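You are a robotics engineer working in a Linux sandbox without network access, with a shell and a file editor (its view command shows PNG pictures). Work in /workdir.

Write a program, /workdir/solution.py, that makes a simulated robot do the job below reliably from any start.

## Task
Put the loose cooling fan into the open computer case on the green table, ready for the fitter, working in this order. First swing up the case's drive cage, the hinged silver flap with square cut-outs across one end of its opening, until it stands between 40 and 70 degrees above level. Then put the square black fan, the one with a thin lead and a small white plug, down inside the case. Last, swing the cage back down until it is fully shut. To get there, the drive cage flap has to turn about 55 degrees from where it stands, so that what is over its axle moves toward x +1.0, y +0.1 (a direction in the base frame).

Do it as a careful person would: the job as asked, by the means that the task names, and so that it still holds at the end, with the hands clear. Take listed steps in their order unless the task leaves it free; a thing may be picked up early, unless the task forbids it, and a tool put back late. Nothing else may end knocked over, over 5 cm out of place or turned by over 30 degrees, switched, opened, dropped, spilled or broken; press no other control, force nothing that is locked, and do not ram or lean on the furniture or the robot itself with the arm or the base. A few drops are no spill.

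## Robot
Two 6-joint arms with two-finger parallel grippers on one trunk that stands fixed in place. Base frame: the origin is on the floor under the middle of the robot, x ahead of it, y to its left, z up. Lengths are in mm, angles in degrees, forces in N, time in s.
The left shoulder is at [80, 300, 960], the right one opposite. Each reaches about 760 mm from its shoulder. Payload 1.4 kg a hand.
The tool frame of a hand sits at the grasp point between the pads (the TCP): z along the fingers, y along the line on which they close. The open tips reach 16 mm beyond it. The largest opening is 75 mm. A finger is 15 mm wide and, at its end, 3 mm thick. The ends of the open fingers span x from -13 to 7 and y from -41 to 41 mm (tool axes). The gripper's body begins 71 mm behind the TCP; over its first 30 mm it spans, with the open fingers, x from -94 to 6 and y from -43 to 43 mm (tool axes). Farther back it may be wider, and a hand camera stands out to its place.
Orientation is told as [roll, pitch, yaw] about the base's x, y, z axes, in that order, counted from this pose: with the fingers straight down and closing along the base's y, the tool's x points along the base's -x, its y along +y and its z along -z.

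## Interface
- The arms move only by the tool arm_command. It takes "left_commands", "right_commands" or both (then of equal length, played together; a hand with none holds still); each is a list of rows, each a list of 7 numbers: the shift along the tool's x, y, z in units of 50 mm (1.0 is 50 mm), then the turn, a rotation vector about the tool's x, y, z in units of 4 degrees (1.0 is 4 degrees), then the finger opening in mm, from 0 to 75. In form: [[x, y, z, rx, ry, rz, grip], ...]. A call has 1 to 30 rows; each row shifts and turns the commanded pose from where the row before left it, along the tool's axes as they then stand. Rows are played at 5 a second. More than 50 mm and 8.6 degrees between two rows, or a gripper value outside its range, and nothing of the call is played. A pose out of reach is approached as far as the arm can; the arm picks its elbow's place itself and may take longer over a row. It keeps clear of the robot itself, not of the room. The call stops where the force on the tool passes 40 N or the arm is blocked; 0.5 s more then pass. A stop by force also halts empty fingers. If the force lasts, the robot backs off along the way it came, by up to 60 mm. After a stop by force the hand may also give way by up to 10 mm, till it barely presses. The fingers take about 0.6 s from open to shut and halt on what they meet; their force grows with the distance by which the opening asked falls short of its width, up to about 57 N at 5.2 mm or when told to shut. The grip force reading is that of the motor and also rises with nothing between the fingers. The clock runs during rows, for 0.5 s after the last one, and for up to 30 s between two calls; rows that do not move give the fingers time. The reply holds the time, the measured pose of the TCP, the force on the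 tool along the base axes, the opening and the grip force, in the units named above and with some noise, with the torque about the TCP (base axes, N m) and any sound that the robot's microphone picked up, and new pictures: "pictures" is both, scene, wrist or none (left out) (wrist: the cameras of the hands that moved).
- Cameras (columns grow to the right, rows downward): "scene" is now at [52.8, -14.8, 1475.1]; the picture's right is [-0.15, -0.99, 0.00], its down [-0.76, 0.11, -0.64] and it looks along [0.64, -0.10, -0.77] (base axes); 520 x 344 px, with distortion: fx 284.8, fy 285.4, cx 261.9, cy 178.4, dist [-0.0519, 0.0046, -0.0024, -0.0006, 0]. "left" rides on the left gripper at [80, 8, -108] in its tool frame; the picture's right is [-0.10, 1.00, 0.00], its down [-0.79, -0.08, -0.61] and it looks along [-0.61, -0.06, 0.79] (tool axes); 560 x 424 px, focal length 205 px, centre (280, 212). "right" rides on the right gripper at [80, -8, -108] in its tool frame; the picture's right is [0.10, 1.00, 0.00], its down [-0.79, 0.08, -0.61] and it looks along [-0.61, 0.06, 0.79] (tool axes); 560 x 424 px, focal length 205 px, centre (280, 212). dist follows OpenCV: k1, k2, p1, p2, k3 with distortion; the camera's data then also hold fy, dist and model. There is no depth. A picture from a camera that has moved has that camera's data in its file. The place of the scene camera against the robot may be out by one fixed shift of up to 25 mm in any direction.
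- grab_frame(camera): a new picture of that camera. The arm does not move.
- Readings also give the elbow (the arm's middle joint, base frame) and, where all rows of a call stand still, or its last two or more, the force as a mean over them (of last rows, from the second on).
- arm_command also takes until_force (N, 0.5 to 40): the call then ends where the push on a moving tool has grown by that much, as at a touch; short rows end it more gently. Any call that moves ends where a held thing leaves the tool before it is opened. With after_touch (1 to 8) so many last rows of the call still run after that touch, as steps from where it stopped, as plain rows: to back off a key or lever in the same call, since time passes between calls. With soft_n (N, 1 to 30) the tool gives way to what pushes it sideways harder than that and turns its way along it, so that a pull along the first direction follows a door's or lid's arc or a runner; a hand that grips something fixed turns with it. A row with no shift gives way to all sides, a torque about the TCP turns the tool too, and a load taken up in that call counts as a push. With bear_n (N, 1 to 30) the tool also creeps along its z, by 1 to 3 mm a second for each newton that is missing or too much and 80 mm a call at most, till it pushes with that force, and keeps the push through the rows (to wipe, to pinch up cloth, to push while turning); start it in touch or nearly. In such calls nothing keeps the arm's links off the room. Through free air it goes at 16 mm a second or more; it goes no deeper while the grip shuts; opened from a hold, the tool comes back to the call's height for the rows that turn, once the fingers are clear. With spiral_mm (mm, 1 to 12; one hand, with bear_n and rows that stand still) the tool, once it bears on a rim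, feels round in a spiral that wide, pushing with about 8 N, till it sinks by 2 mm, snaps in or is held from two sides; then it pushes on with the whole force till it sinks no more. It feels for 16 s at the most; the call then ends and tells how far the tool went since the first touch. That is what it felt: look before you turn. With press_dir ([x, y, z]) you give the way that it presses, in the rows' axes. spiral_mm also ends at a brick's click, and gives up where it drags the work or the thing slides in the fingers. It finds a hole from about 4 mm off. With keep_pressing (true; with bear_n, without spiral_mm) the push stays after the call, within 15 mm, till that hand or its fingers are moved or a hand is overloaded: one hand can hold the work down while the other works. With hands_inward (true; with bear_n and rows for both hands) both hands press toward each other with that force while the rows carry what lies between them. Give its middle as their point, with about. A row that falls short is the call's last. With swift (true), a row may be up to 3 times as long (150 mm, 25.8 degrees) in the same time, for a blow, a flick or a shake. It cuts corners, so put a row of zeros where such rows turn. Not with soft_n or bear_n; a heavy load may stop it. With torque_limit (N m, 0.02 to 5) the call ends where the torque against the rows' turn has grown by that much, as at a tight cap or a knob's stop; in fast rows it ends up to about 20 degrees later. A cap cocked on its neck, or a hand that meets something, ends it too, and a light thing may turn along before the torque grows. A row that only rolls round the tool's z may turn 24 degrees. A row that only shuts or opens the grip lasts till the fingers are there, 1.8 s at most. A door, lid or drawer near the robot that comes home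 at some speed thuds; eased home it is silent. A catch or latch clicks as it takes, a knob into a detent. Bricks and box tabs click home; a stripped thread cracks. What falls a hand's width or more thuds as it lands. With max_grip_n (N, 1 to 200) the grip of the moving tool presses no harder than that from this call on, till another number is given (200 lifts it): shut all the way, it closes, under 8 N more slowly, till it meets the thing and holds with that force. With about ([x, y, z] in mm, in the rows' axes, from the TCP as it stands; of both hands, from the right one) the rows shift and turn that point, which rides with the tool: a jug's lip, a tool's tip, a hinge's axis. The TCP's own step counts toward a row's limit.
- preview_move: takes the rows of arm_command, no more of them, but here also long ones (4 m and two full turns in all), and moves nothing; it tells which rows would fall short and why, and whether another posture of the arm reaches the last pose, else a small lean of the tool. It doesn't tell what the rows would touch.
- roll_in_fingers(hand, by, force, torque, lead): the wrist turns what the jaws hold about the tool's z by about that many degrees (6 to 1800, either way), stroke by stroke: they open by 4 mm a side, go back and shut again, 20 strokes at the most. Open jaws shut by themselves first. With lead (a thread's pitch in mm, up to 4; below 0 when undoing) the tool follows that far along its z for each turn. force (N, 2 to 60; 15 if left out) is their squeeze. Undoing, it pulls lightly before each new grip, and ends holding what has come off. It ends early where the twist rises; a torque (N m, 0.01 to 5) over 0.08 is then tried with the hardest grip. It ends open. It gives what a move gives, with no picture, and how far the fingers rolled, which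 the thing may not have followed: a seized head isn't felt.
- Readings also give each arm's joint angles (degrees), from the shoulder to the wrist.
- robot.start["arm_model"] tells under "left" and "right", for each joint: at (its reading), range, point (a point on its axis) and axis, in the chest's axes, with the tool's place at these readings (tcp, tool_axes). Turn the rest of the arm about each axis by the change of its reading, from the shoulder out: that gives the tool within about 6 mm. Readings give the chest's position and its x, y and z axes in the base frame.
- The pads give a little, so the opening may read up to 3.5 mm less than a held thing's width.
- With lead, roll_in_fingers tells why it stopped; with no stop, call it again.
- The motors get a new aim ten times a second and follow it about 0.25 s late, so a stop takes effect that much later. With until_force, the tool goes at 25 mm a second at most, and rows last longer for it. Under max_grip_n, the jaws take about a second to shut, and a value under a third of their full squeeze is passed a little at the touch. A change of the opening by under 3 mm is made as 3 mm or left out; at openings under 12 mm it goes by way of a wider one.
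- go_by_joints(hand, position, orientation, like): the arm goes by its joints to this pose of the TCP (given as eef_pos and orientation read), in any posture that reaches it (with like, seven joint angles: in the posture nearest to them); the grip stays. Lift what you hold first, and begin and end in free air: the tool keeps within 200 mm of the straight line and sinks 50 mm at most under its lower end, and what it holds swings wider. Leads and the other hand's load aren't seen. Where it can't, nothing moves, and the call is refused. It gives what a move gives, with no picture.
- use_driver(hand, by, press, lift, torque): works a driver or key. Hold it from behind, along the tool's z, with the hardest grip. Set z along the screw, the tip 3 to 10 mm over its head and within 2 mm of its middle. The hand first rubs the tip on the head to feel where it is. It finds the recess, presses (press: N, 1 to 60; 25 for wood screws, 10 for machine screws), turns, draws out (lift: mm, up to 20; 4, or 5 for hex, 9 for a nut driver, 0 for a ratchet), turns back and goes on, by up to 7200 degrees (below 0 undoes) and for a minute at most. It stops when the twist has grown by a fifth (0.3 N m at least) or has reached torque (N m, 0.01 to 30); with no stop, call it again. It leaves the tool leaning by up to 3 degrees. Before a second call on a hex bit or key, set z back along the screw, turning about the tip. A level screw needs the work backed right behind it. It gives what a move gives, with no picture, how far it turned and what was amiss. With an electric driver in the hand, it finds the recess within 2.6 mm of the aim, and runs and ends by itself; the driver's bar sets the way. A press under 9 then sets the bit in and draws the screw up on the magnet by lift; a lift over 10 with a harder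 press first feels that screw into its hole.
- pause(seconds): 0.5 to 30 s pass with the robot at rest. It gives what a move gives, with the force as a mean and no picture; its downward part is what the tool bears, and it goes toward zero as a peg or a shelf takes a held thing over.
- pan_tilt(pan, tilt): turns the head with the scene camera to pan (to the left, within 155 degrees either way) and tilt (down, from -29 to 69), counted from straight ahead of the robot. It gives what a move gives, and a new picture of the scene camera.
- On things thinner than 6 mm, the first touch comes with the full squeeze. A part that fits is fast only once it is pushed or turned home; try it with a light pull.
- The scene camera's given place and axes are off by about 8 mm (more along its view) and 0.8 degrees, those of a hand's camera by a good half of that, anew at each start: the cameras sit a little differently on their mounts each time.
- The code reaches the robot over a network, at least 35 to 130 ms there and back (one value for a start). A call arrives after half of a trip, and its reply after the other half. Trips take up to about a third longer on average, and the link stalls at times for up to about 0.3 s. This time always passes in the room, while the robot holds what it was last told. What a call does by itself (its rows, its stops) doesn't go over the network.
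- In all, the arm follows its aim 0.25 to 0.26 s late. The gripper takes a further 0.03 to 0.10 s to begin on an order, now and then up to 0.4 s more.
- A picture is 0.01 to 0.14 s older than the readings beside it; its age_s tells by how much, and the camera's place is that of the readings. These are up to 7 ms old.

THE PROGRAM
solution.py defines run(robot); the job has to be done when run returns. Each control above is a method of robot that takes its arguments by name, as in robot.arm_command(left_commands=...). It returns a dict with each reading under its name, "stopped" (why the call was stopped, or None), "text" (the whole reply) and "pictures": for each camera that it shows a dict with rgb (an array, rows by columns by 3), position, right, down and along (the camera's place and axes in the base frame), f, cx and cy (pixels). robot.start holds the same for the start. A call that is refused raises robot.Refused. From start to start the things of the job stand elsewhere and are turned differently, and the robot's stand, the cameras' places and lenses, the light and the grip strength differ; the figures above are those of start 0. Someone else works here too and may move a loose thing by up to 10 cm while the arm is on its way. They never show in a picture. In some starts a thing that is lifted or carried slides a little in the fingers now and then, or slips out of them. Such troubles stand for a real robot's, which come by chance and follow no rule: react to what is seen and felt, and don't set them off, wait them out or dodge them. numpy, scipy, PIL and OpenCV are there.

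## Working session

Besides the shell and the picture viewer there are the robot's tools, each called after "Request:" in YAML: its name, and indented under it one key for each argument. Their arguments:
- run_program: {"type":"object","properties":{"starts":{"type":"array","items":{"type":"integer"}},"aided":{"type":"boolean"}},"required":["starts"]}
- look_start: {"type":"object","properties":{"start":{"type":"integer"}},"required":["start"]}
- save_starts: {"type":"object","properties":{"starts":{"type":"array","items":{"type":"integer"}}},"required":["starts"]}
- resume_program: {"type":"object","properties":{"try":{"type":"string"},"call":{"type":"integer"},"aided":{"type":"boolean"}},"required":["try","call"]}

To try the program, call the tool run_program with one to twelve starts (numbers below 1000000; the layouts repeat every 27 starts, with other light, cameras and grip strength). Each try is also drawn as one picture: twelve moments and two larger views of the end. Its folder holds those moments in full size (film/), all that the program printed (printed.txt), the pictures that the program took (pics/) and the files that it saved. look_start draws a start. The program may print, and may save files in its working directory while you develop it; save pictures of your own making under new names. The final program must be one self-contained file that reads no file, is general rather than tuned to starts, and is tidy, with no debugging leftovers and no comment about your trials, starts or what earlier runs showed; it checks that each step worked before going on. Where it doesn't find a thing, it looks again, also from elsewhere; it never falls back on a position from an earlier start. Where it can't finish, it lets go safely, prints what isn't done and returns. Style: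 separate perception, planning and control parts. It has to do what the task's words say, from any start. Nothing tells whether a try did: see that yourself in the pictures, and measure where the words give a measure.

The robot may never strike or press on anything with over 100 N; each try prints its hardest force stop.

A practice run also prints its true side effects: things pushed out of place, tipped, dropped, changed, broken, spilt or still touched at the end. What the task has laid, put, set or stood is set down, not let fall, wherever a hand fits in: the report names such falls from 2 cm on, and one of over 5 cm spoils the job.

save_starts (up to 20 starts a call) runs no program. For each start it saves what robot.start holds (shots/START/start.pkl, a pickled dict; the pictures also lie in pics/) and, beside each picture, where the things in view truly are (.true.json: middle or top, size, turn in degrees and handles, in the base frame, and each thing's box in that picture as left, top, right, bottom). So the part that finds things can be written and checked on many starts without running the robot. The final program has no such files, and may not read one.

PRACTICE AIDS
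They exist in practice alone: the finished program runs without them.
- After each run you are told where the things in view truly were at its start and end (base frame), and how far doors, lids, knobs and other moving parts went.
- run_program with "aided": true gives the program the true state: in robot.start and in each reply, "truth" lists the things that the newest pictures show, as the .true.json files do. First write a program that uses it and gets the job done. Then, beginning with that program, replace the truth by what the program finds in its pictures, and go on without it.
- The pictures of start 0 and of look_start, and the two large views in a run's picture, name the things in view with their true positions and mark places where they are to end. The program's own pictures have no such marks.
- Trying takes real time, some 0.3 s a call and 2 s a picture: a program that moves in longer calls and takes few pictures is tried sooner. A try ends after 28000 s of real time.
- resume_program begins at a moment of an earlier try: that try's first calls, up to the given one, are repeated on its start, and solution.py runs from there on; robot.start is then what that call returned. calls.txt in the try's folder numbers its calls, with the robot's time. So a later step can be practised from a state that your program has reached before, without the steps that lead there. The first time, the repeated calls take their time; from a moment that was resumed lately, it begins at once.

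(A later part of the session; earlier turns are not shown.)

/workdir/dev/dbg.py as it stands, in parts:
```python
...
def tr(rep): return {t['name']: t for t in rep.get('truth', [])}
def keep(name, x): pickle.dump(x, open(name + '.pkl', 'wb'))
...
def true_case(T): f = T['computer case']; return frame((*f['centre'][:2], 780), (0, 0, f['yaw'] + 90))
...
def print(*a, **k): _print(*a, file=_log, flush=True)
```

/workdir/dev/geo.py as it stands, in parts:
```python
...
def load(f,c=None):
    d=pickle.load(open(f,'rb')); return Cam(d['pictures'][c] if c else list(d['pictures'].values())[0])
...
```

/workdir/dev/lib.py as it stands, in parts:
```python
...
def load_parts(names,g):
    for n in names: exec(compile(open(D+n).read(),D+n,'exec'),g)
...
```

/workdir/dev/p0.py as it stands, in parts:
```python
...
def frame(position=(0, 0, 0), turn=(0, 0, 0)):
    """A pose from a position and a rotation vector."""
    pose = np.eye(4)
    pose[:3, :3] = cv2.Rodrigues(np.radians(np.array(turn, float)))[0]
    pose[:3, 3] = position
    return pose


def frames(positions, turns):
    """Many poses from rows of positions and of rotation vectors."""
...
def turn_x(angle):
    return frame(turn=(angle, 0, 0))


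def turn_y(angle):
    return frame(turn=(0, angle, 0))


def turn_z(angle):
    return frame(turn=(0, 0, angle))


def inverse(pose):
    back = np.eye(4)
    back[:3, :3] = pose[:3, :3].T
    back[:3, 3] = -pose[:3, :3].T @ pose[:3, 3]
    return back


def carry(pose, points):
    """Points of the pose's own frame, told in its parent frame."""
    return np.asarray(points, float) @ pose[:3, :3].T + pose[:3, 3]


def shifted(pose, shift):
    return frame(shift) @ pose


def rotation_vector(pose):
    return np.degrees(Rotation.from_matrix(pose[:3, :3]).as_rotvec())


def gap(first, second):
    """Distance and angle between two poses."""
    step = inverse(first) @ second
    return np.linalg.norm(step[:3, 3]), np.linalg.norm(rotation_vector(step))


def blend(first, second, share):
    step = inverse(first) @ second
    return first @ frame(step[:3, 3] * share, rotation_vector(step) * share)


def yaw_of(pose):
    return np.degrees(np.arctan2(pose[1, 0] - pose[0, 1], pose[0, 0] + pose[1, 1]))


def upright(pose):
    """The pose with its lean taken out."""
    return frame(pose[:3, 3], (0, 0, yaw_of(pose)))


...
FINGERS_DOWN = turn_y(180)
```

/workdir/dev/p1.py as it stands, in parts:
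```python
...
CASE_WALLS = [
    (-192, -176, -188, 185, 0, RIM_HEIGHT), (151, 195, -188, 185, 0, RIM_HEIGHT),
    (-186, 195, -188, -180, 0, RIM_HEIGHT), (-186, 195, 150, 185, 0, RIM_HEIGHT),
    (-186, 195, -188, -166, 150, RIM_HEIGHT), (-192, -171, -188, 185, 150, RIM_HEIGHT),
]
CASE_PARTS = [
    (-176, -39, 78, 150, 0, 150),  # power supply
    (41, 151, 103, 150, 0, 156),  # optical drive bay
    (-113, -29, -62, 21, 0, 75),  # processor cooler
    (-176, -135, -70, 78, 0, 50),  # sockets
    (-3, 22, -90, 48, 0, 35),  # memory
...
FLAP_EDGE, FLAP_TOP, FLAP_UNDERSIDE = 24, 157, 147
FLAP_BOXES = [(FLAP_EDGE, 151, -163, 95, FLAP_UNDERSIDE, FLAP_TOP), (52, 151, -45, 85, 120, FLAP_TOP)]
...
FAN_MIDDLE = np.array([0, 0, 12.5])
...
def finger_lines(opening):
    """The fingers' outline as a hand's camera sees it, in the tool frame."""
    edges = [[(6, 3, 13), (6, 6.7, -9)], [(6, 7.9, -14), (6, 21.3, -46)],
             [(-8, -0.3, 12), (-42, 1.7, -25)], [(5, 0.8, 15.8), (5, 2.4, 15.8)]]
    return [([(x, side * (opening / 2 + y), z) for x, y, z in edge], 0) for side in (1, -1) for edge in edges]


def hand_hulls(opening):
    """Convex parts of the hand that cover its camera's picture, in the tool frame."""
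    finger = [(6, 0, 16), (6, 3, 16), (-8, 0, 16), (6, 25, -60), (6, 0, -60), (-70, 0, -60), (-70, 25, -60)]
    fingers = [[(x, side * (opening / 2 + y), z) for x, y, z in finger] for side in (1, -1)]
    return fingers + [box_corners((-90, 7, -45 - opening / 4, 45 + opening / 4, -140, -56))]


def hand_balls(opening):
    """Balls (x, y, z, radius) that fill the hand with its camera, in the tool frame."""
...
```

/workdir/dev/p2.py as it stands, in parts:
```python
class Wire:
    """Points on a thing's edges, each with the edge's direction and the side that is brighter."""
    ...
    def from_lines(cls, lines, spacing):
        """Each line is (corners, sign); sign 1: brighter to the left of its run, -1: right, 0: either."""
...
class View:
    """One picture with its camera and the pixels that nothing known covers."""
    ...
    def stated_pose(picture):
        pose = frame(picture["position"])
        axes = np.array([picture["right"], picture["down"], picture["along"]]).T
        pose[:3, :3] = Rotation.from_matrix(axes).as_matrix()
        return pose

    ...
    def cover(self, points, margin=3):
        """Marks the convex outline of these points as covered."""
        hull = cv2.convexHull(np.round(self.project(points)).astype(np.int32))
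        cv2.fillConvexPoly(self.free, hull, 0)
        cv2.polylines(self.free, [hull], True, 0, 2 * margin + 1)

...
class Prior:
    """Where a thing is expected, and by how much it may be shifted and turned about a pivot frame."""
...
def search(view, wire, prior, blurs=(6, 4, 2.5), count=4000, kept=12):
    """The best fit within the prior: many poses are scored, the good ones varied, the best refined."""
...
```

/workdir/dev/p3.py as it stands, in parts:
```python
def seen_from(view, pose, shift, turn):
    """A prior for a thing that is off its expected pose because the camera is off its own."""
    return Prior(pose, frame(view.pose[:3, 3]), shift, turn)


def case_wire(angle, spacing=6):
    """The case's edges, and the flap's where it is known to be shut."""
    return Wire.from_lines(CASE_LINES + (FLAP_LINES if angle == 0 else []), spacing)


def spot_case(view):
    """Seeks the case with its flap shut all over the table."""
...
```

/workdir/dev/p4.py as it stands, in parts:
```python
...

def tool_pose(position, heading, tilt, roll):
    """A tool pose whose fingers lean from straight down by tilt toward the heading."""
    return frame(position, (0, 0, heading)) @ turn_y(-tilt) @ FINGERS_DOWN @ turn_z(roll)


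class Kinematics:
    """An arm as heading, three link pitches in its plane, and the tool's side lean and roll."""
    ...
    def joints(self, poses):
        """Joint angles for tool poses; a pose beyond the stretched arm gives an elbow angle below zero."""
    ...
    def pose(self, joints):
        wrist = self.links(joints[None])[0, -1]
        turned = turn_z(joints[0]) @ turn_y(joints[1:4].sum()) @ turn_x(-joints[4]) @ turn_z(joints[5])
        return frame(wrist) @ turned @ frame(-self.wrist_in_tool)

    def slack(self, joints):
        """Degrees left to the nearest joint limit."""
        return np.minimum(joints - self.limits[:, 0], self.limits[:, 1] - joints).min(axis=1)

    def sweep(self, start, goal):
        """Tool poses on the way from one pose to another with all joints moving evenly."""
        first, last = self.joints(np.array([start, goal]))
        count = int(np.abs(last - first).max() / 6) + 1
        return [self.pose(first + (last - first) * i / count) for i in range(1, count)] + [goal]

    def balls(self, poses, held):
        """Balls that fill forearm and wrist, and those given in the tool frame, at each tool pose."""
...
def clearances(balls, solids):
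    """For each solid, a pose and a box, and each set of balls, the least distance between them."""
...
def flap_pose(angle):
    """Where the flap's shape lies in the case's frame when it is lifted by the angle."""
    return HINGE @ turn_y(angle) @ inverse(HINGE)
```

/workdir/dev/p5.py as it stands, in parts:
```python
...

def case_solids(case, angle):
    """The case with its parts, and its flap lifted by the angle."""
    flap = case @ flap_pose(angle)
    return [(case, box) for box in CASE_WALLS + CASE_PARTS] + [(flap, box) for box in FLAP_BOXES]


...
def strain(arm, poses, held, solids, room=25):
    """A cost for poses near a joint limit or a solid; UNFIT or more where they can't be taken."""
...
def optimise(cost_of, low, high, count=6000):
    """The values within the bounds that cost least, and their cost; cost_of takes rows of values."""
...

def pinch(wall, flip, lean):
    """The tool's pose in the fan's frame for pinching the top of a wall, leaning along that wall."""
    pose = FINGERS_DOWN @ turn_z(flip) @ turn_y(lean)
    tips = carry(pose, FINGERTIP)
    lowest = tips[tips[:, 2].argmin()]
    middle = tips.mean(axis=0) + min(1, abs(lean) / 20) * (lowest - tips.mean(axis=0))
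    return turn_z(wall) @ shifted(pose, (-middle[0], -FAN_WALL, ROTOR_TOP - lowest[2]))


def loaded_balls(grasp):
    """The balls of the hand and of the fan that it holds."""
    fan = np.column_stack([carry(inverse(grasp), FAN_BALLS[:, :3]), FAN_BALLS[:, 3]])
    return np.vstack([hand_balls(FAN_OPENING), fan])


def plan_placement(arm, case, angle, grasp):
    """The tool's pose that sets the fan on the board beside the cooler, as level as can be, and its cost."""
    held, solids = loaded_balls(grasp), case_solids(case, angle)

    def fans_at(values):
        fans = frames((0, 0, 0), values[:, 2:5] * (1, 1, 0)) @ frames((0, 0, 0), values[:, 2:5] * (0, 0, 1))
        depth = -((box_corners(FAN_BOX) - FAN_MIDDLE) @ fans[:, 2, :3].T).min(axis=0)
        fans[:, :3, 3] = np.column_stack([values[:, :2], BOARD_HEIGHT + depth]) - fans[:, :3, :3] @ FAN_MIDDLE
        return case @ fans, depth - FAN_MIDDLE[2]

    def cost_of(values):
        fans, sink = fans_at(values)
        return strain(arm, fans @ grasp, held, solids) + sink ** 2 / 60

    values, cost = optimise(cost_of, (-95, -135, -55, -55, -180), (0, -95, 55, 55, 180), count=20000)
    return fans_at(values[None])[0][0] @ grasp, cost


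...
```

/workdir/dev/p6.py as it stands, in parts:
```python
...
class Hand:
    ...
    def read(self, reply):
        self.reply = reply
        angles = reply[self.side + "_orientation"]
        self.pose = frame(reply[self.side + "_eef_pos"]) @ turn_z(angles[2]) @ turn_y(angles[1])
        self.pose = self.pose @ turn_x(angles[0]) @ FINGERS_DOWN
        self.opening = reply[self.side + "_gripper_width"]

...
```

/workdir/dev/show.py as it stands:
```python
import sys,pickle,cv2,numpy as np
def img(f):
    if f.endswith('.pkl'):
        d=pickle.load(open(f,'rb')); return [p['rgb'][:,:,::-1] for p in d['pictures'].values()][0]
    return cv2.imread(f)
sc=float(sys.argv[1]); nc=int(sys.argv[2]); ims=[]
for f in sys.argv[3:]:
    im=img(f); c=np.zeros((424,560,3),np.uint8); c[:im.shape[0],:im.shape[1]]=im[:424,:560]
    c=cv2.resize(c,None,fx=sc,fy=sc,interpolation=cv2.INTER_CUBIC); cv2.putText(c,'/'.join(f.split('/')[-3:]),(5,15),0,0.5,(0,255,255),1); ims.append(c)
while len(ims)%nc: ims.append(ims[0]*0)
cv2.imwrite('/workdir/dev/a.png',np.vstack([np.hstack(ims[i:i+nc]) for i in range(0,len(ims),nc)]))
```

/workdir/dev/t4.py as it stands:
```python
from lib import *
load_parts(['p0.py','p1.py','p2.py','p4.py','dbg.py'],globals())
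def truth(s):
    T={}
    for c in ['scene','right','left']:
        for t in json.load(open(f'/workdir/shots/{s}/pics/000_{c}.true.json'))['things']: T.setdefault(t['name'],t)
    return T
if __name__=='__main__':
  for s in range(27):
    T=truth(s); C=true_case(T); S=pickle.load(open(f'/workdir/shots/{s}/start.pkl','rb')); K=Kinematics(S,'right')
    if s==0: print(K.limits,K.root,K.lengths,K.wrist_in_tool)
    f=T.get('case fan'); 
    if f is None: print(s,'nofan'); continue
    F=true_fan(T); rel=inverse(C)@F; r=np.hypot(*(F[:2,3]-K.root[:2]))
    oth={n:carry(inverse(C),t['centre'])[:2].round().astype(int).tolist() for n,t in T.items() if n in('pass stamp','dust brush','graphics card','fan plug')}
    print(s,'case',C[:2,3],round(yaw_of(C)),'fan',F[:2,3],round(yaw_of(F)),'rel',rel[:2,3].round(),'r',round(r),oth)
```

```bash
cd /workdir/dev; sed -i 's/(-95, -135, -55, -55, -180), (0, -95, 55, 55, 180)/(-95, -135, -55, -55, -180), (60, -95, 55, 55, 180)/' p5.py
cat > t7.py <<'E'
from lib import *
from t4 import truth
DEBUG=False
load_parts(['p0.py','p1.py','p2.py','p3.py','p4.py','p5.py'],globals())
np.set_printoptions(suppress=True,precision=0,linewidth=200)
S=pickle.load(open(f'/workdir/shots/0/start.pkl','rb')); K=Kinematics(S,'right')
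for s in (15,5,24,6):
    c=truth(s)['computer case']; case=frame((*c['centre'][:2],780),(0,0,c['yaw']+90)); print('start',s)
    for flip,lean in ((0,-45),(0,-20),(180,-55),(180,-45),(180,-35),(180,-25),(0,35),(180,35)):
            t=time.time(); G=pinch(0,flip,lean); P,co=plan_placement(K,case,55,G); f=inverse(case)@P@inverse(G); t1=time.time()
            cl=clearances(K.balls(P[None],loaded_balls(G)),case_solids(case,55))[:,0]
            print(flip,lean,'cost %.0f'%co,'at',carry(f,FAN_MIDDLE),'yaw',round(yaw_of(f)),'incl',round(np.degrees(np.arccos(f[2,2]))),'cl',np.sort(cl)[:3],np.argsort(cl)[:3],'j',K.joints(P[None])[0])
E
python3 t7.py
```

```text
start 15
0 -45 cost 17 at [ -80. -119.   62.] yaw 85 incl 31 cl [16. 20. 21.] [8 4 2] j [ 29.  61.  24.  70.   8. -62.]
0 -20 cost 10 at [ -72. -123.   52.] yaw 89 incl 22 cl [16. 19. 19.] [2 4 8] j [ 30.  62.  24.  68.   1. -62.]
180 -55 cost 8 at [ 42. -99.  48.] yaw -165 incl 16 cl [14. 21. 25.] [10  4  8] j [26. 68. 25. 36.  1. 19.]
180 -45 cost 13 at [ 41. -97.  48.] yaw -165 incl 17 cl [ 8. 20. 23.] [10  4  8] j [25. 68. 24. 37.  4. 19.]
180 -35 cost 14 at [  28. -105.   49.] yaw -161 incl 16 cl [ 9. 18. 20.] [10  8  4] j [26. 65. 28. 40.  4. 12.]
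180 -25 cost 16 at [  24. -106.   52.] yaw -160 incl 21 cl [10. 17. 20.] [10  8  0] j [27. 66. 25. 44.  2.  9.]
0 35 cost 13 at [  14. -109.   60.] yaw 147 incl 33 cl [19. 20. 22.] [10  2  8] j [  32.   67.   25.   52.  -11. -109.]
180 35 cost 19 at [ -12. -110.   59.] yaw -59 incl 28 cl [11. 19. 19.] [8 2 4] j [ 34.  66.  25.  72. -17. -83.]
start 5
0 -45 cost 21 at [ -82. -119.   67.] yaw 83 incl 38 cl [17. 20. 20.] [8 4 2] j [ 28.  62.  25.  60.   4. -66.]
0 -20 cost 13 at [ -78. -122.   54.] yaw 89 incl 29 cl [16. 16. 19.] [2 4 8] j [ 28.  63.  24.  60.   2. -66.]
180 -55 cost 18 at [  32. -106.   47.] yaw -168 incl 16 cl [ 9. 11. 19.] [10  4  8] j [25. 72. 24. 25. -2. 20.]
180 -45 cost 19 at [  27. -104.   50.] yaw -163 incl 16 cl [ 9. 15. 16.] [10  8  0] j [25. 70. 25. 27. -0. 13.]
180 -35 cost 21 at [  24. -103.   53.] yaw -158 incl 22 cl [11. 14. 16.] [10  0  8] j [25. 70. 24. 30.  4.  8.]
180 -25 cost 27 at [  23. -100.   57.] yaw -156 incl 31 cl [ 9. 12. 14.] [10  0  8] j [25. 69. 24. 31.  3.  5.]
0 35 cost 15 at [   7. -108.   63.] yaw 146 incl 43 cl [18. 21. 23.] [ 8 10  4] j [  29.   68.   27.   37.   -9. -107.]
180 35 cost 39 at [ -18. -120.   68.] yaw -64 incl 40 cl [ 9. 11. 16.] [4 2 5] j [ 29.  68.  21.  66.  -9. -81.]
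start 24
0 -45 cost 28 at [ -48. -123.   70.] yaw 79 incl 51 cl [16. 16. 21.] [4 2 8] j [ 37.  67.  23.  43. -11. -62.]
0 -20 cost 23 at [ -48. -123.   61.] yaw 93 incl 45 cl [13. 13. 20.] [4 2 5] j [ 37.  67.  24.  42.  -9. -66.]
180 -55 cost 1037 at [ -37. -133.   56.] yaw -90 incl 36 cl [-3. 14. 32.] [ 2  4 10] j [ 16.  73.  53. -39.  71.   3.]
180 -45 cost 1040 at [  -6. -132.   60.] yaw -90 incl 46 cl [-3. 14. 36.] [2 4 8] j [ 15.  80.  38. -32.  72.   3.]
180 -35 cost 41 at [  20. -112.   58.] yaw -165 incl 31 cl [ 6.  9. 10.] [ 0 10  4] j [ 35.  75.  21.  21. -15.  17.]
180 -25 cost 46 at [  32. -108.   67.] yaw -170 incl 44 cl [ 7.  8. 15.] [ 4 10  0] j [ 34.  75.  19.  18. -14.  22.]
0 35 cost 29 at [ -13. -106.   67.] yaw 149 incl 52 cl [13. 16. 18.] [4 8 5] j [ 37.  71.  23.  35. -10. -98.]
180 35 cost 1063 at [ -55. -135.   68.] yaw 129 incl 78 cl [-7.  5. 37.] [2 4 8] j [ 15.  75.  41. -12.  61.  90.]
start 6
0 -45 cost 35 at [ -49. -122.   68.] yaw 82 incl 47 cl [ 7. 15. 19.] [4 2 8] j [ 56.  67.  22.  45. -21. -46.]
0 -20 cost 30 at [ -32. -121.   63.] yaw 103 incl 49 cl [ 9. 12. 18.] [4 2 8] j [ 56.  68.  23.  42. -22. -59.]
180 -55 cost 1037 at [  -9. -133.   56.] yaw -90 incl 37 cl [-4. 15. 33.] [ 2  4 10] j [ 36.  64.  76. -53.  47.   2.]
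180 -45 cost 1040 at [  18. -131.   60.] yaw -90 incl 47 cl [-4. 16. 36.] [ 2  4 10] j [ 34.  67.  68. -49.  49.   3.]
180 -35 cost 1042 at [ -11. -129.   63.] yaw -34 incl 58 cl [-5. 20. 25.] [2 4 8] j [ 37.  55.  73.  -1.  45. -99.]
180 -25 cost 1042 at [ -26. -128.   63.] yaw -26 incl 61 cl [-5. 25. 29.] [2 4 8] j [  39.   53.   79.   -7.   41. -102.]
0 35 cost 39 at [ -10. -111.   70.] yaw 146 incl 57 cl [ 9. 13. 15.] [4 2 5] j [ 56.  70.  24.  36. -28. -79.]
180 35 cost 1050 at [ -95. -127.   64.] yaw 45 incl 78 cl [-8. 30. 31.] [2 8 0] j [  39.   66.   82.  -41.   52. -110.]
```

```bash
cd /workdir/dev; ls ../runs/006_start15 ../runs/005_start15; python3 show.py 1.4 2 ../runs/006_start15/v1.pkl ../runs/006_start15/v9.pkl ../runs/006_start15/v10.pkl ../runs/006_start15/v12.pkl
```

```text
../runs/005_start15:
calls.txt
film
film.png
g0.pkl
g40.pkl
g75.pkl
g_s1.pkl
g_s2.pkl
g_s3.pkl
k1.pkl
k2.pkl
k3.pkl
k4.pkl
k5.pkl
k5s.pkl
k6s.pkl
k7.pkl
k8.pkl
k9.pkl
k9s.pkl
o10.pkl
o20.pkl
o30.pkl
o40.pkl
o50.pkl
o55.pkl
pics
printed.txt
solution.py

../runs/006_start15:
calls.txt
film
film.png
h1.pkl
h2.pkl
h3.pkl
pics
printed.txt
solution.py
v0.pkl
v1.pkl
v10.pkl
v11.pkl
v12.pkl
v13.pkl
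v2.pkl
v3.pkl
v4.pkl
v5.pkl
v6.pkl
v7.pkl
v8.pkl
v9.pkl
```

View /workdir/dev/a.png

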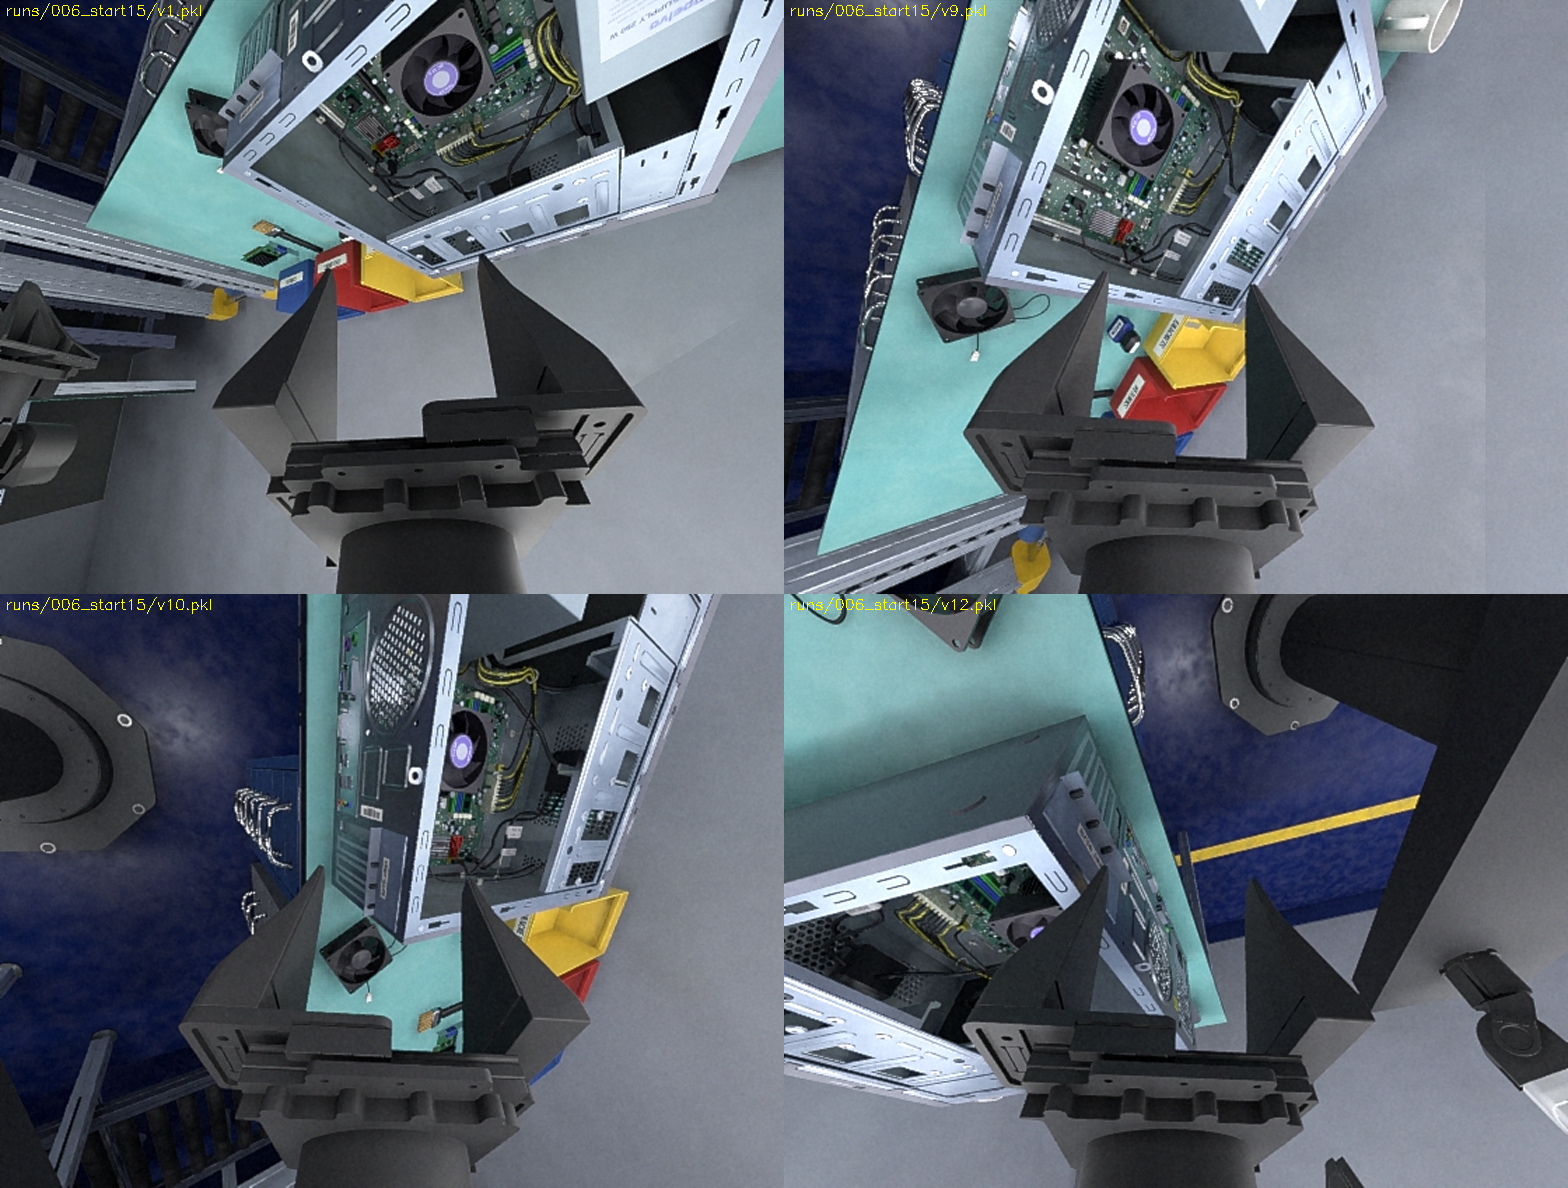

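```bash
cd /workdir/dev; python3 - <<'E'
import re
s=open('p4.py').read()
s=s.replace('''    def sweep(self, start, goal):
        """Tool poses on the way from one pose to another with all joints moving evenly."""
        first, last = self.joints(np.array([start, goal]))
        count = int(np.abs(last - first).max() / 6) + 1
        return [self.pose(first + (last - first) * i / count) for i in range(1, count)] + [goal]
''','''    def sweep(self, start, goal, arch=0):
        """Tool poses from one pose to another with the joints moving evenly and the shoulder arching up."""
        first, last = self.joints(np.array([start, goal]))
        shares = np.linspace(0, 1, int((np.abs(last - first).max() + 2 * arch) / 6) + 2)[1:-1]
        lift = np.array([0, arch, 0, 0, 0, 0])
        return [self.pose(first + (last - first) * s - lift * np.sin(np.pi * s)) for s in shares] + [goal]
''')
s=s.replace('''def tool_pose(position, heading, tilt, roll):
    """A tool pose whose fingers lean from straight down by tilt toward the heading."""
    return frame(position, (0, 0, heading)) @ turn_y(-tilt) @ FINGERS_DOWN @ turn_z(roll)
''','''def tool_pose(position, heading, tilt, roll):
    """A tool pose whose fingers lean from straight down by tilt toward the heading."""
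    return frame(position, (0, 0, heading)) @ turn_y(-tilt) @ FINGERS_DOWN @ turn_z(roll)
''')
open('p4.py','w').write(s)
s=open('p5.py').read()
s=s.replace('''def pinch(wall''','''def way_across(arm, start, goal, held, solids):
    """A way through free air, arched as much as the solids call for."""
    ways = {arch: arm.sweep(start, goal, arch) for arch in (0, 6, 12, 20, 30)}
    return ways[min(ways, key=lambda arch: strain(arm, np.array(ways[arch]), held, solids, 50).mean() + arch / 10)]


@dataclass
class Stroke:
    """How a hand works the flap: a point of the tool stays at a point of the flap's cross-section."""
    opening: float
    touch: tuple
    contact: tuple
    top: float
    bottom: float

    def poses(self, case, styles, angle):
        """Tool poses at a flap angle for rows of: place along the edge, heading, lowest and highest tilt."""
        along, heading, low, high = np.atleast_2d(styles).T
        tilt = low + (high - low) * np.clip(angle / self.top, 0, 1)
        points = carry(flap_pose(angle), np.array(self.contact) + np.outer(along, (0, 1, 0)))
        turned = frames(points, np.outer(heading, (0, 0, 1))) @ frames((0, 0, 0), np.outer(-tilt, (0, 1, 0)))
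        return case @ turned @ FINGERS_DOWN @ turn_z(90) @ frame(-np.array(self.touch))

    def plan(self, arm, case):
        """The style that suits the arm best, and its cost."""
        balls, solids = hand_balls(self.opening), case_solids(case)

        def cost_of(styles):
            angles = np.linspace(self.bottom, self.top + 5, 4)
            habit = (((styles - (-20, 0, 60, 68)) / (40, 10, 6, 8)) ** 2).sum(axis=1)
            return habit + sum(strain(arm, self.poses(case, styles, angle), balls, solids) for angle in angles)

        return optimise(cost_of, (-120, -30, 48, 50), (55, 30, 72, 90), count=2000)


def lifting_stroke(angle):
    """Open fingers straddle the flap's edge, and the lower one's tip lifts it."""
    return Stroke(55, (0, -27.5, 16), (FLAP_EDGE + 18, 0, FLAP_UNDERSIDE), angle, -11)


def shutting_stroke(angle):
    """Shut fingers lie over the flap's edge and draw it down."""
    return Stroke(0, (0, -7, -9), (FLAP_EDGE, 0, FLAP_TOP), angle, 0)


def pinch(wall''')
s=s.replace('''def case_solids(case, angle):
    """The case with its parts, and its flap lifted by the angle."""
    flap = case @ flap_pose(angle)
    return [(case, box) for box in CASE_WALLS + CASE_PARTS] + [(flap, box) for box in FLAP_BOXES]
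''','''def case_solids(case, angle=None):
    """The case with its parts and, if an angle is given, its flap lifted by that much."""
    flap = [] if angle is None else [(case @ flap_pose(angle), box) for box in FLAP_BOXES]
    return [(case, box) for box in CASE_WALLS + CASE_PARTS] + flap
''')
open('p5.py','w').write(s)
E
cat > t8.py <<'E'
from lib import *
from t4 import truth
DEBUG=False
load_parts(['p0.py','p1.py','p2.py','p3.py','p4.py','p5.py'],globals())
np.set_printoptions(suppress=True,precision=0,linewidth=200)
print(tool_pose((0,0,0),0,90,90)[:3,:3])
S=pickle.load(open(f'/workdir/shots/0/start.pkl','rb')); K=Kinematics(S,'left')
for s in (0,14,15,5,8,24,6,2,18):
    c=truth(s)['computer case']; case=frame((*c['centre'][:2],780),(0,0,c['yaw']+90)); print('start',s)
    for st in (lifting_stroke(55),shutting_stroke(55)):
        t=time.time(); style,co=st.plan(K,case); P=np.array([st.poses(case,style,a)[0] for a in (st.bottom,0,30,55)])
        cl=clearances(K.balls(P,hand_balls(st.opening)),case_solids(case))
        print('  ',style,'cost %.0f'%co,'cl',cl.min(0),cl.argmin(0),'slack',K.slack(K.joints(P)),K.joints(P)[-1],'%.1fs'%(time.time()-t))
E
python3 t8.py
```

```text
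[[ 0. -0.  1.]
 [ 1.  0.  0.]
 [-0.  1.  0.]]
start 0
   [ 23. -10.  60.  76.] cost 3 cl [ 37.  42.  73. 103.] [6 6 6 6] slack [21. 20. 25. 17.] [-28.  57.  32.  16.  25.  84.] 0.2s
   [ 35. -13.  59.  78.] cost 5 cl [ 25.  25.  63. 100.] [6 6 6 6] slack [32. 32. 31. 18.] [-25.  58.  33.  12.  20.  86.] 0.2s
start 14
   [ 4. -7. 60. 74.] cost 2 cl [ 42.  63.  88. 106.] [6 6 6 1] slack [28. 27. 28. 17.] [-31.  56.  32.  19.  22.  83.] 0.2s
   [22. -9. 60. 76.] cost 3 cl [ 40.  40.  73. 109.] [6 6 6 6] slack [39. 39. 35. 18.] [-28.  57.  33.  15.  19.  85.] 0.2s
start 15
   [-5. -3. 60. 71.] cost 0 cl [ 43.  64.  88. 106.] [6 6 4 1] slack [34. 33. 31. 17.] [-28.  54.  32.  25.  23.  81.] 0.2s
   [ 2. -5. 59. 73.] cost 1 cl [ 44.  44.  92. 109.] [6 6 6 1] slack [41. 41. 36. 18.] [-26.  55.  33.  20.  20.  84.] 0.1s
start 5
   [18. -9. 60. 79.] cost 4 cl [ 41.  48.  75. 103.] [3 6 6 6] slack [20. 20. 26. 17.] [-22.  58.  32.  11.  13.  87.] 0.1s
   [ 35. -13.  59.  83.] cost 7 cl [25. 25. 60. 95.] [6 6 6 6] slack [31. 31. 31. 18.] [-20.  60.  33.   4.   7.  89.] 0.1s
start 8
   [ 33. -12.  60.  80.] cost 5 cl [25. 32. 64. 94.] [6 6 6 6] slack [16. 15. 24. 17.] [-25.  59.  32.  10.  14.  87.] 0.1s
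   [ 34. -17.  58.  87.] cost 11 cl [22. 22. 57. 81.] [6 6 6 5] slack [23. 23. 30. 17.] [-23.  63.  32.  -1.   7.  90.] 0.1s
start 24
   [-11.  -3.  60.  73.] cost 0 cl [ 43.  62.  83. 104.] [6 4 4 4] slack [32. 32. 31. 18.] [-18.  55.  33.  20.  12.  86.] 0.1s
   [ 1. -6. 60. 76.] cost 2 cl [ 43.  43.  90. 110.] [6 6 6 1] slack [33. 33. 31. 19.] [-16.  57.  34.  14.   7.  88.] 0.1s
start 6
   [-20.  -0.  60.  68.] cost 0 cl [ 44.  50.  76. 102.] [6 4 4 4] slack [28. 28. 29. 29.] [-7. 17. 89.  6. -0. 90.] 0.1s
   [-20.  -0.  60.  68.] cost 0 cl [ 45.  45.  75. 104.] [6 6 4 4] slack [28. 28. 28. 28.] [-7. 20. 87.  5. -0. 90.] 0.2s
start 2
   [-20.  -0.  60.  68.] cost 0 cl [ 44.  50.  76. 102.] [6 4 4 4] slack [36. 36. 35. 34.] [-9. 14. 93.  6. 13. 85.] 0.2s
   [-20.  -0.  60.  68.] cost 0 cl [ 45.  45.  75. 104.] [6 6 4 4] slack [36. 36. 35. 34.] [-9. 17. 91.  5. 12. 85.] 0.1s
start 18
   [ 1. -7. 60. 76.] cost 2 cl [ 43.  64.  90. 106.] [6 6 6 1] slack [26. 25. 28. 17.] [-20.  57.  32.  16.  13.  87.] 0.1s
   [19. -9. 60. 79.] cost 4 cl [ 43.  43.  73. 106.] [3 3 6 6] slack [33. 33. 31. 18.] [-17.  58.  33.   9.   7.  89.] 0.1s
```

```bash
cd /workdir/dev; cat > p6.py <<'E'
# ----------------------------------------------------------------------------------------------
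# Control
# ----------------------------------------------------------------------------------------------

class Hand:
    """Moves one hand by absolute poses and keeps its latest readings.

    pose is the reading with the trim, a correction found by sight; aim is the commanded pose, trimmed alike.
    """

    def __init__(self, robot, side):
        self.robot, self.side = robot, side
        self.arm = Kinematics(robot.start, side)
        self.trim = np.eye(4)
        self.read(robot.start)
        self.aim, self.grip = self.pose, 75.0
        self.stated_mount = inverse(self.pose) @ View.stated_pose(robot.start["pictures"][side])
        self.mount, self.mount_share = self.stated_mount, 0.55

    def read(self, reply):
        self.reply = reply
        roll, pitch, yaw = reply[self.side + "_orientation"]
        turned = turn_z(yaw) @ turn_y(pitch) @ turn_x(roll) @ FINGERS_DOWN
        self.pose = frame(reply[self.side + "_eef_pos"]) @ turned @ self.trim
        self.opening = reply[self.side + "_gripper_width"]

    def set_trim(self, trim):
        change = inverse(self.trim) @ trim
        self.trim, self.pose, self.aim = trim, self.pose @ change, self.aim @ change

    def align(self, seen, known):
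        """Trims the readings so that a thing seen at one pose comes to lie at its known pose."""
        self.set_trim(self.trim @ inverse(self.pose) @ known @ inverse(seen) @ self.pose)

    def play(self, rows, **options):
        """Plays rows in as many calls as needed; false if the robot stopped them."""
        for first in range(0, len(rows), 30):
            commands = {self.side + "_commands": [[float(x) for x in row] for row in rows[first:first + 30]]}
            self.read(self.robot.arm_command(**commands, **options))
            if self.reply["stopped"]:
                if DEBUG: print('STOPPED', self.side, self.reply["stopped"], self.reply[self.side + '_force'])
                self.aim = self.pose
                return False
        return True

    def move(self, way, stride=35, grip=None, **options):
        """Leads the commanded pose through the poses of the way, stride mm a row at the most."""
        self.grip = self.grip if grip is None else grip
        rows = []
        for goal in way:
            start = self.aim
            distance, angle = gap(start, goal)
            count = int(max(distance / stride, angle / min(8, 0.4 * stride))) + 1
            for i in range(count):
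                pose = blend(start, goal, (i + 1) / count)
                step = self.trim @ inverse(self.aim) @ pose @ inverse(self.trim)
                rows.append([*step[:3, 3] / 50, *rotation_vector(step) / 4, self.grip])
                self.aim = pose
        return self.play(rows, **options)

    def wait(self, rows=1, grip=None, **options):
        self.grip = self.grip if grip is None else grip
        return self.play([[0] * 6 + [self.grip]] * rows, **options)

    @property
    def lag(self):
        """The step from where the tool is to where it is told to be."""
        return inverse(self.pose) @ self.aim

    def follow(self, way, stride, leash=45):
        """Goes from pose to pose, making up for the tool's trailing; false if something holds it back."""
        for goal in way:
            if not self.move([goal @ self.lag], stride) or gap(self.pose, self.aim)[0] > leash:
                return False
        return True

    def settle(self, goal, within=1.5, tries=4, stride=15):
        """Corrects the command until the readings are at the goal."""
        for _ in range(tries):
            if max(gap(self.pose, goal)) < within or not self.follow([goal], stride):
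                break
        return gap(self.pose, goal)[0] < 3 * within

    def travel(self, goal, solids, held=None, stride=35, grip=None):
        """Goes through free air to the goal; false if it was stopped."""
        held = hand_balls(75) if held is None else held
        return self.move(way_across(self.arm, self.aim, goal, held, solids), stride, grip)

    def look(self):
        """A view from the hand's camera, with the hand's own parts masked."""
        self.wait(pictures="wrist")
        view = View(self.reply["pictures"][self.side], self.pose @ self.mount)
        for hull in hand_hulls(self.opening):
            view.cover(carry(self.pose, hull))
        if DEBUG: note_view(self, view)
        return view

    def calibrate(self):
        """Finds how the camera sits on the hand from the fingers' outline, unless that is known well."""
        if self.mount_share < 0.85:
            self.wait(pictures="wrist")
            fit = fit_fingers(View(self.reply["pictures"][self.side], self.stated_mount), self.opening)
            if DEBUG: print('calib', self.side, round(fit.share, 2), fit.pose[:3, 3].round(1))
            if fit.share > self.mount_share:
                self.mount, self.mount_share = inverse(fit.pose) @ self.stated_mount, fit.share


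E
cat >> p3.py <<'E'
def fit_fingers(view, opening):
    """Fits the fingers' outline in a view whose pose is given in the tool frame."""
    wire = Wire.from_lines(finger_lines(opening), 2)
    return search(view, wire, Prior(np.eye(4), view.pose, (4, 4, 6), 0.4), blurs=(4, 2.5, 1.5), kept=8)


def fit_case(view, case, angle, shift):
    """Fits the case's edges in a hand camera's view near the pose where it is expected."""
    return search(view, case_wire(angle), seen_from(view, case, shift, 2.5))


E
cat >> dbg.py <<'E'
_views = []
def note_view(h, view):
    _views.append(1); keep('v%02d' % len(_views), dict(pictures={h.side: h.reply['pictures'][h.side]}, pose=view.pose, free=view.free, tool=h.pose, truth=tr(h.reply), opening=h.opening))
def note_scene(reply, view):
    _views.append(1); keep('v%02d' % len(_views), dict(pictures={'scene': reply['pictures']['scene']}, pose=view.pose, free=view.free, truth=tr(reply)))
def ps(P): return f"{P[:3, 3].round(1)}{rotation_vector(P).round(1)}"
def flap_now(h): return tr(h.reply).get('drive cage flap', {}).get('now')
E
cat > e8.py <<'E'
PARKED = {"left": tool_pose((280, 470, 1050), 30, 20, 0), "right": tool_pose((350, -450, 1000), -25, 10, 0)}
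def run(robot):
    L, R = Hand(robot, 'left'), Hand(robot, 'right')
    for h in (L, R):
        h.move([shifted(h.pose, (0, 0, 60)), shifted(h.pose, (0, 0, 115))], 20); h.calibrate()
        h.travel(PARKED[h.side], []); h.calibrate()
    def scene():
        rep = robot.grab_frame(camera='scene'); v = View(rep['pictures']['scene']); note_scene(rep, v); return v, rep
    v, rep = scene(); ft = spot_case(v); case = upright(ft.pose); T = tr(rep)
    print('scene', round(ft.share, 2), ps(ft.pose), 'true', ps(true_case(T)))
    def localise(h, angle, shift):
        f = fit_case(h.look(), case, angle, shift); h.align(f.pose, case); print('  fit', len(_views), round(f.share, 2), f.shown, 'trim', ps(h.trim), 'flap', flap_now(h))
    s = lifting_stroke(55); style, cost = s.plan(L.arm, case); entry = s.poses(case, style, s.bottom)[0]
    L.travel(shifted(entry @ frame((0, 0, -70)), (0, 0, 70)), case_solids(case, 0), grip=s.opening)
    localise(L, 0, 20)
    shift = inverse(L.trim); read = L.pose @ shift; case = shifted(case, read[:3, 3] - L.pose[:3, 3]); L.set_trim(frame(turn=rotation_vector(L.trim)))
    print('case', ps(case))
    style, cost = s.plan(L.arm, case); entry = s.poses(case, style, s.bottom)[0]; print('style', style.round(), cost)
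    L.settle(shifted(entry @ frame((0, 0, -50)), (0, 0, 30)), 3); localise(L, 0, 6)
    L.settle(entry @ frame((0, 0, -45)), 2); localise(L, 0, 4)
    L.settle(entry @ frame((0, 0, -45)), 2)
    ok = L.follow([entry @ frame((0, 0, -20)), entry], 8); st(L, f'in {ok}', entry)
    for a in (-3, 5, 13, 21, 29, 37, 44, 50, 55, 55):
        g = s.poses(case, style, a)[0]; ok = L.follow([g], 8, 60); L.wait(pictures='wrist' if a in (21, 55) else 'none'); print('a', a, ok, 'lag', ps(L.lag), 'err', ps(inverse(g) @ L.pose), L.reply['left_force'], flap_now(L))
    g = s.poses(case, style, 50)[0]
    L.move([g], 8, grip=70); print('relax', ps(inverse(g) @ L.pose))
    L.move([g @ frame((0, 0, -60))], 15); localise(L, 55, 6)
    L.travel(shifted(entry @ frame((0, 0, -70)), (0, 0, 110)), case_solids(case, 55)); localise(L, 55, 8)
    L.set_trim(np.eye(4)); L.travel(PARKED['left'], case_solids(case, 55)); scene()
    s = shutting_stroke(55); style, cost = s.plan(L.arm, case); top = s.poses(case, style, 55)[0]
    L.travel(shifted(top @ frame((0, 0, -70)), (0, 0, 20)), case_solids(case, 55), grip=0); localise(L, 55, 10)
    L.settle(shifted(top @ frame((0, 0, -60)), (0, 0, 25)), 3); localise(L, 55, 5)
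    ok = L.follow([shifted(top, (0, 0, 25))], 12); print('over', ok, ps(L.lag))
    for a in (55, 47, 39, 31, 23, 15, 8, 3):
        g = s.poses(case, style, a)[0]; ok = L.follow([g], 8, 60); L.wait(pictures='wrist' if a in (39, 15, 3) else 'none'); print('a', a, ok, 'lag', ps(L.lag), 'err', ps(inverse(g) @ L.pose), L.reply['left_force'], flap_now(L))
    L.move([shifted(L.aim, (0, 0, -15))], 3, pictures='wrist'); print('home', ps(L.lag), L.reply['left_force'], flap_now(L))
    L.move([shifted(g @ frame((0, 0, -30)), (0, 0, 70))], 15); localise(L, 0, 8)
    L.set_trim(np.eye(4)); L.travel(PARKED['left'], case_solids(case, 0)); scene()
E
./mk.sh p0.py p1.py p2.py p3.py p4.py p5.py p6.py dbg.py e8.py; python3 -c "import ast;ast.parse(open('../solution.py').read())"
```

```text
(no output)
```

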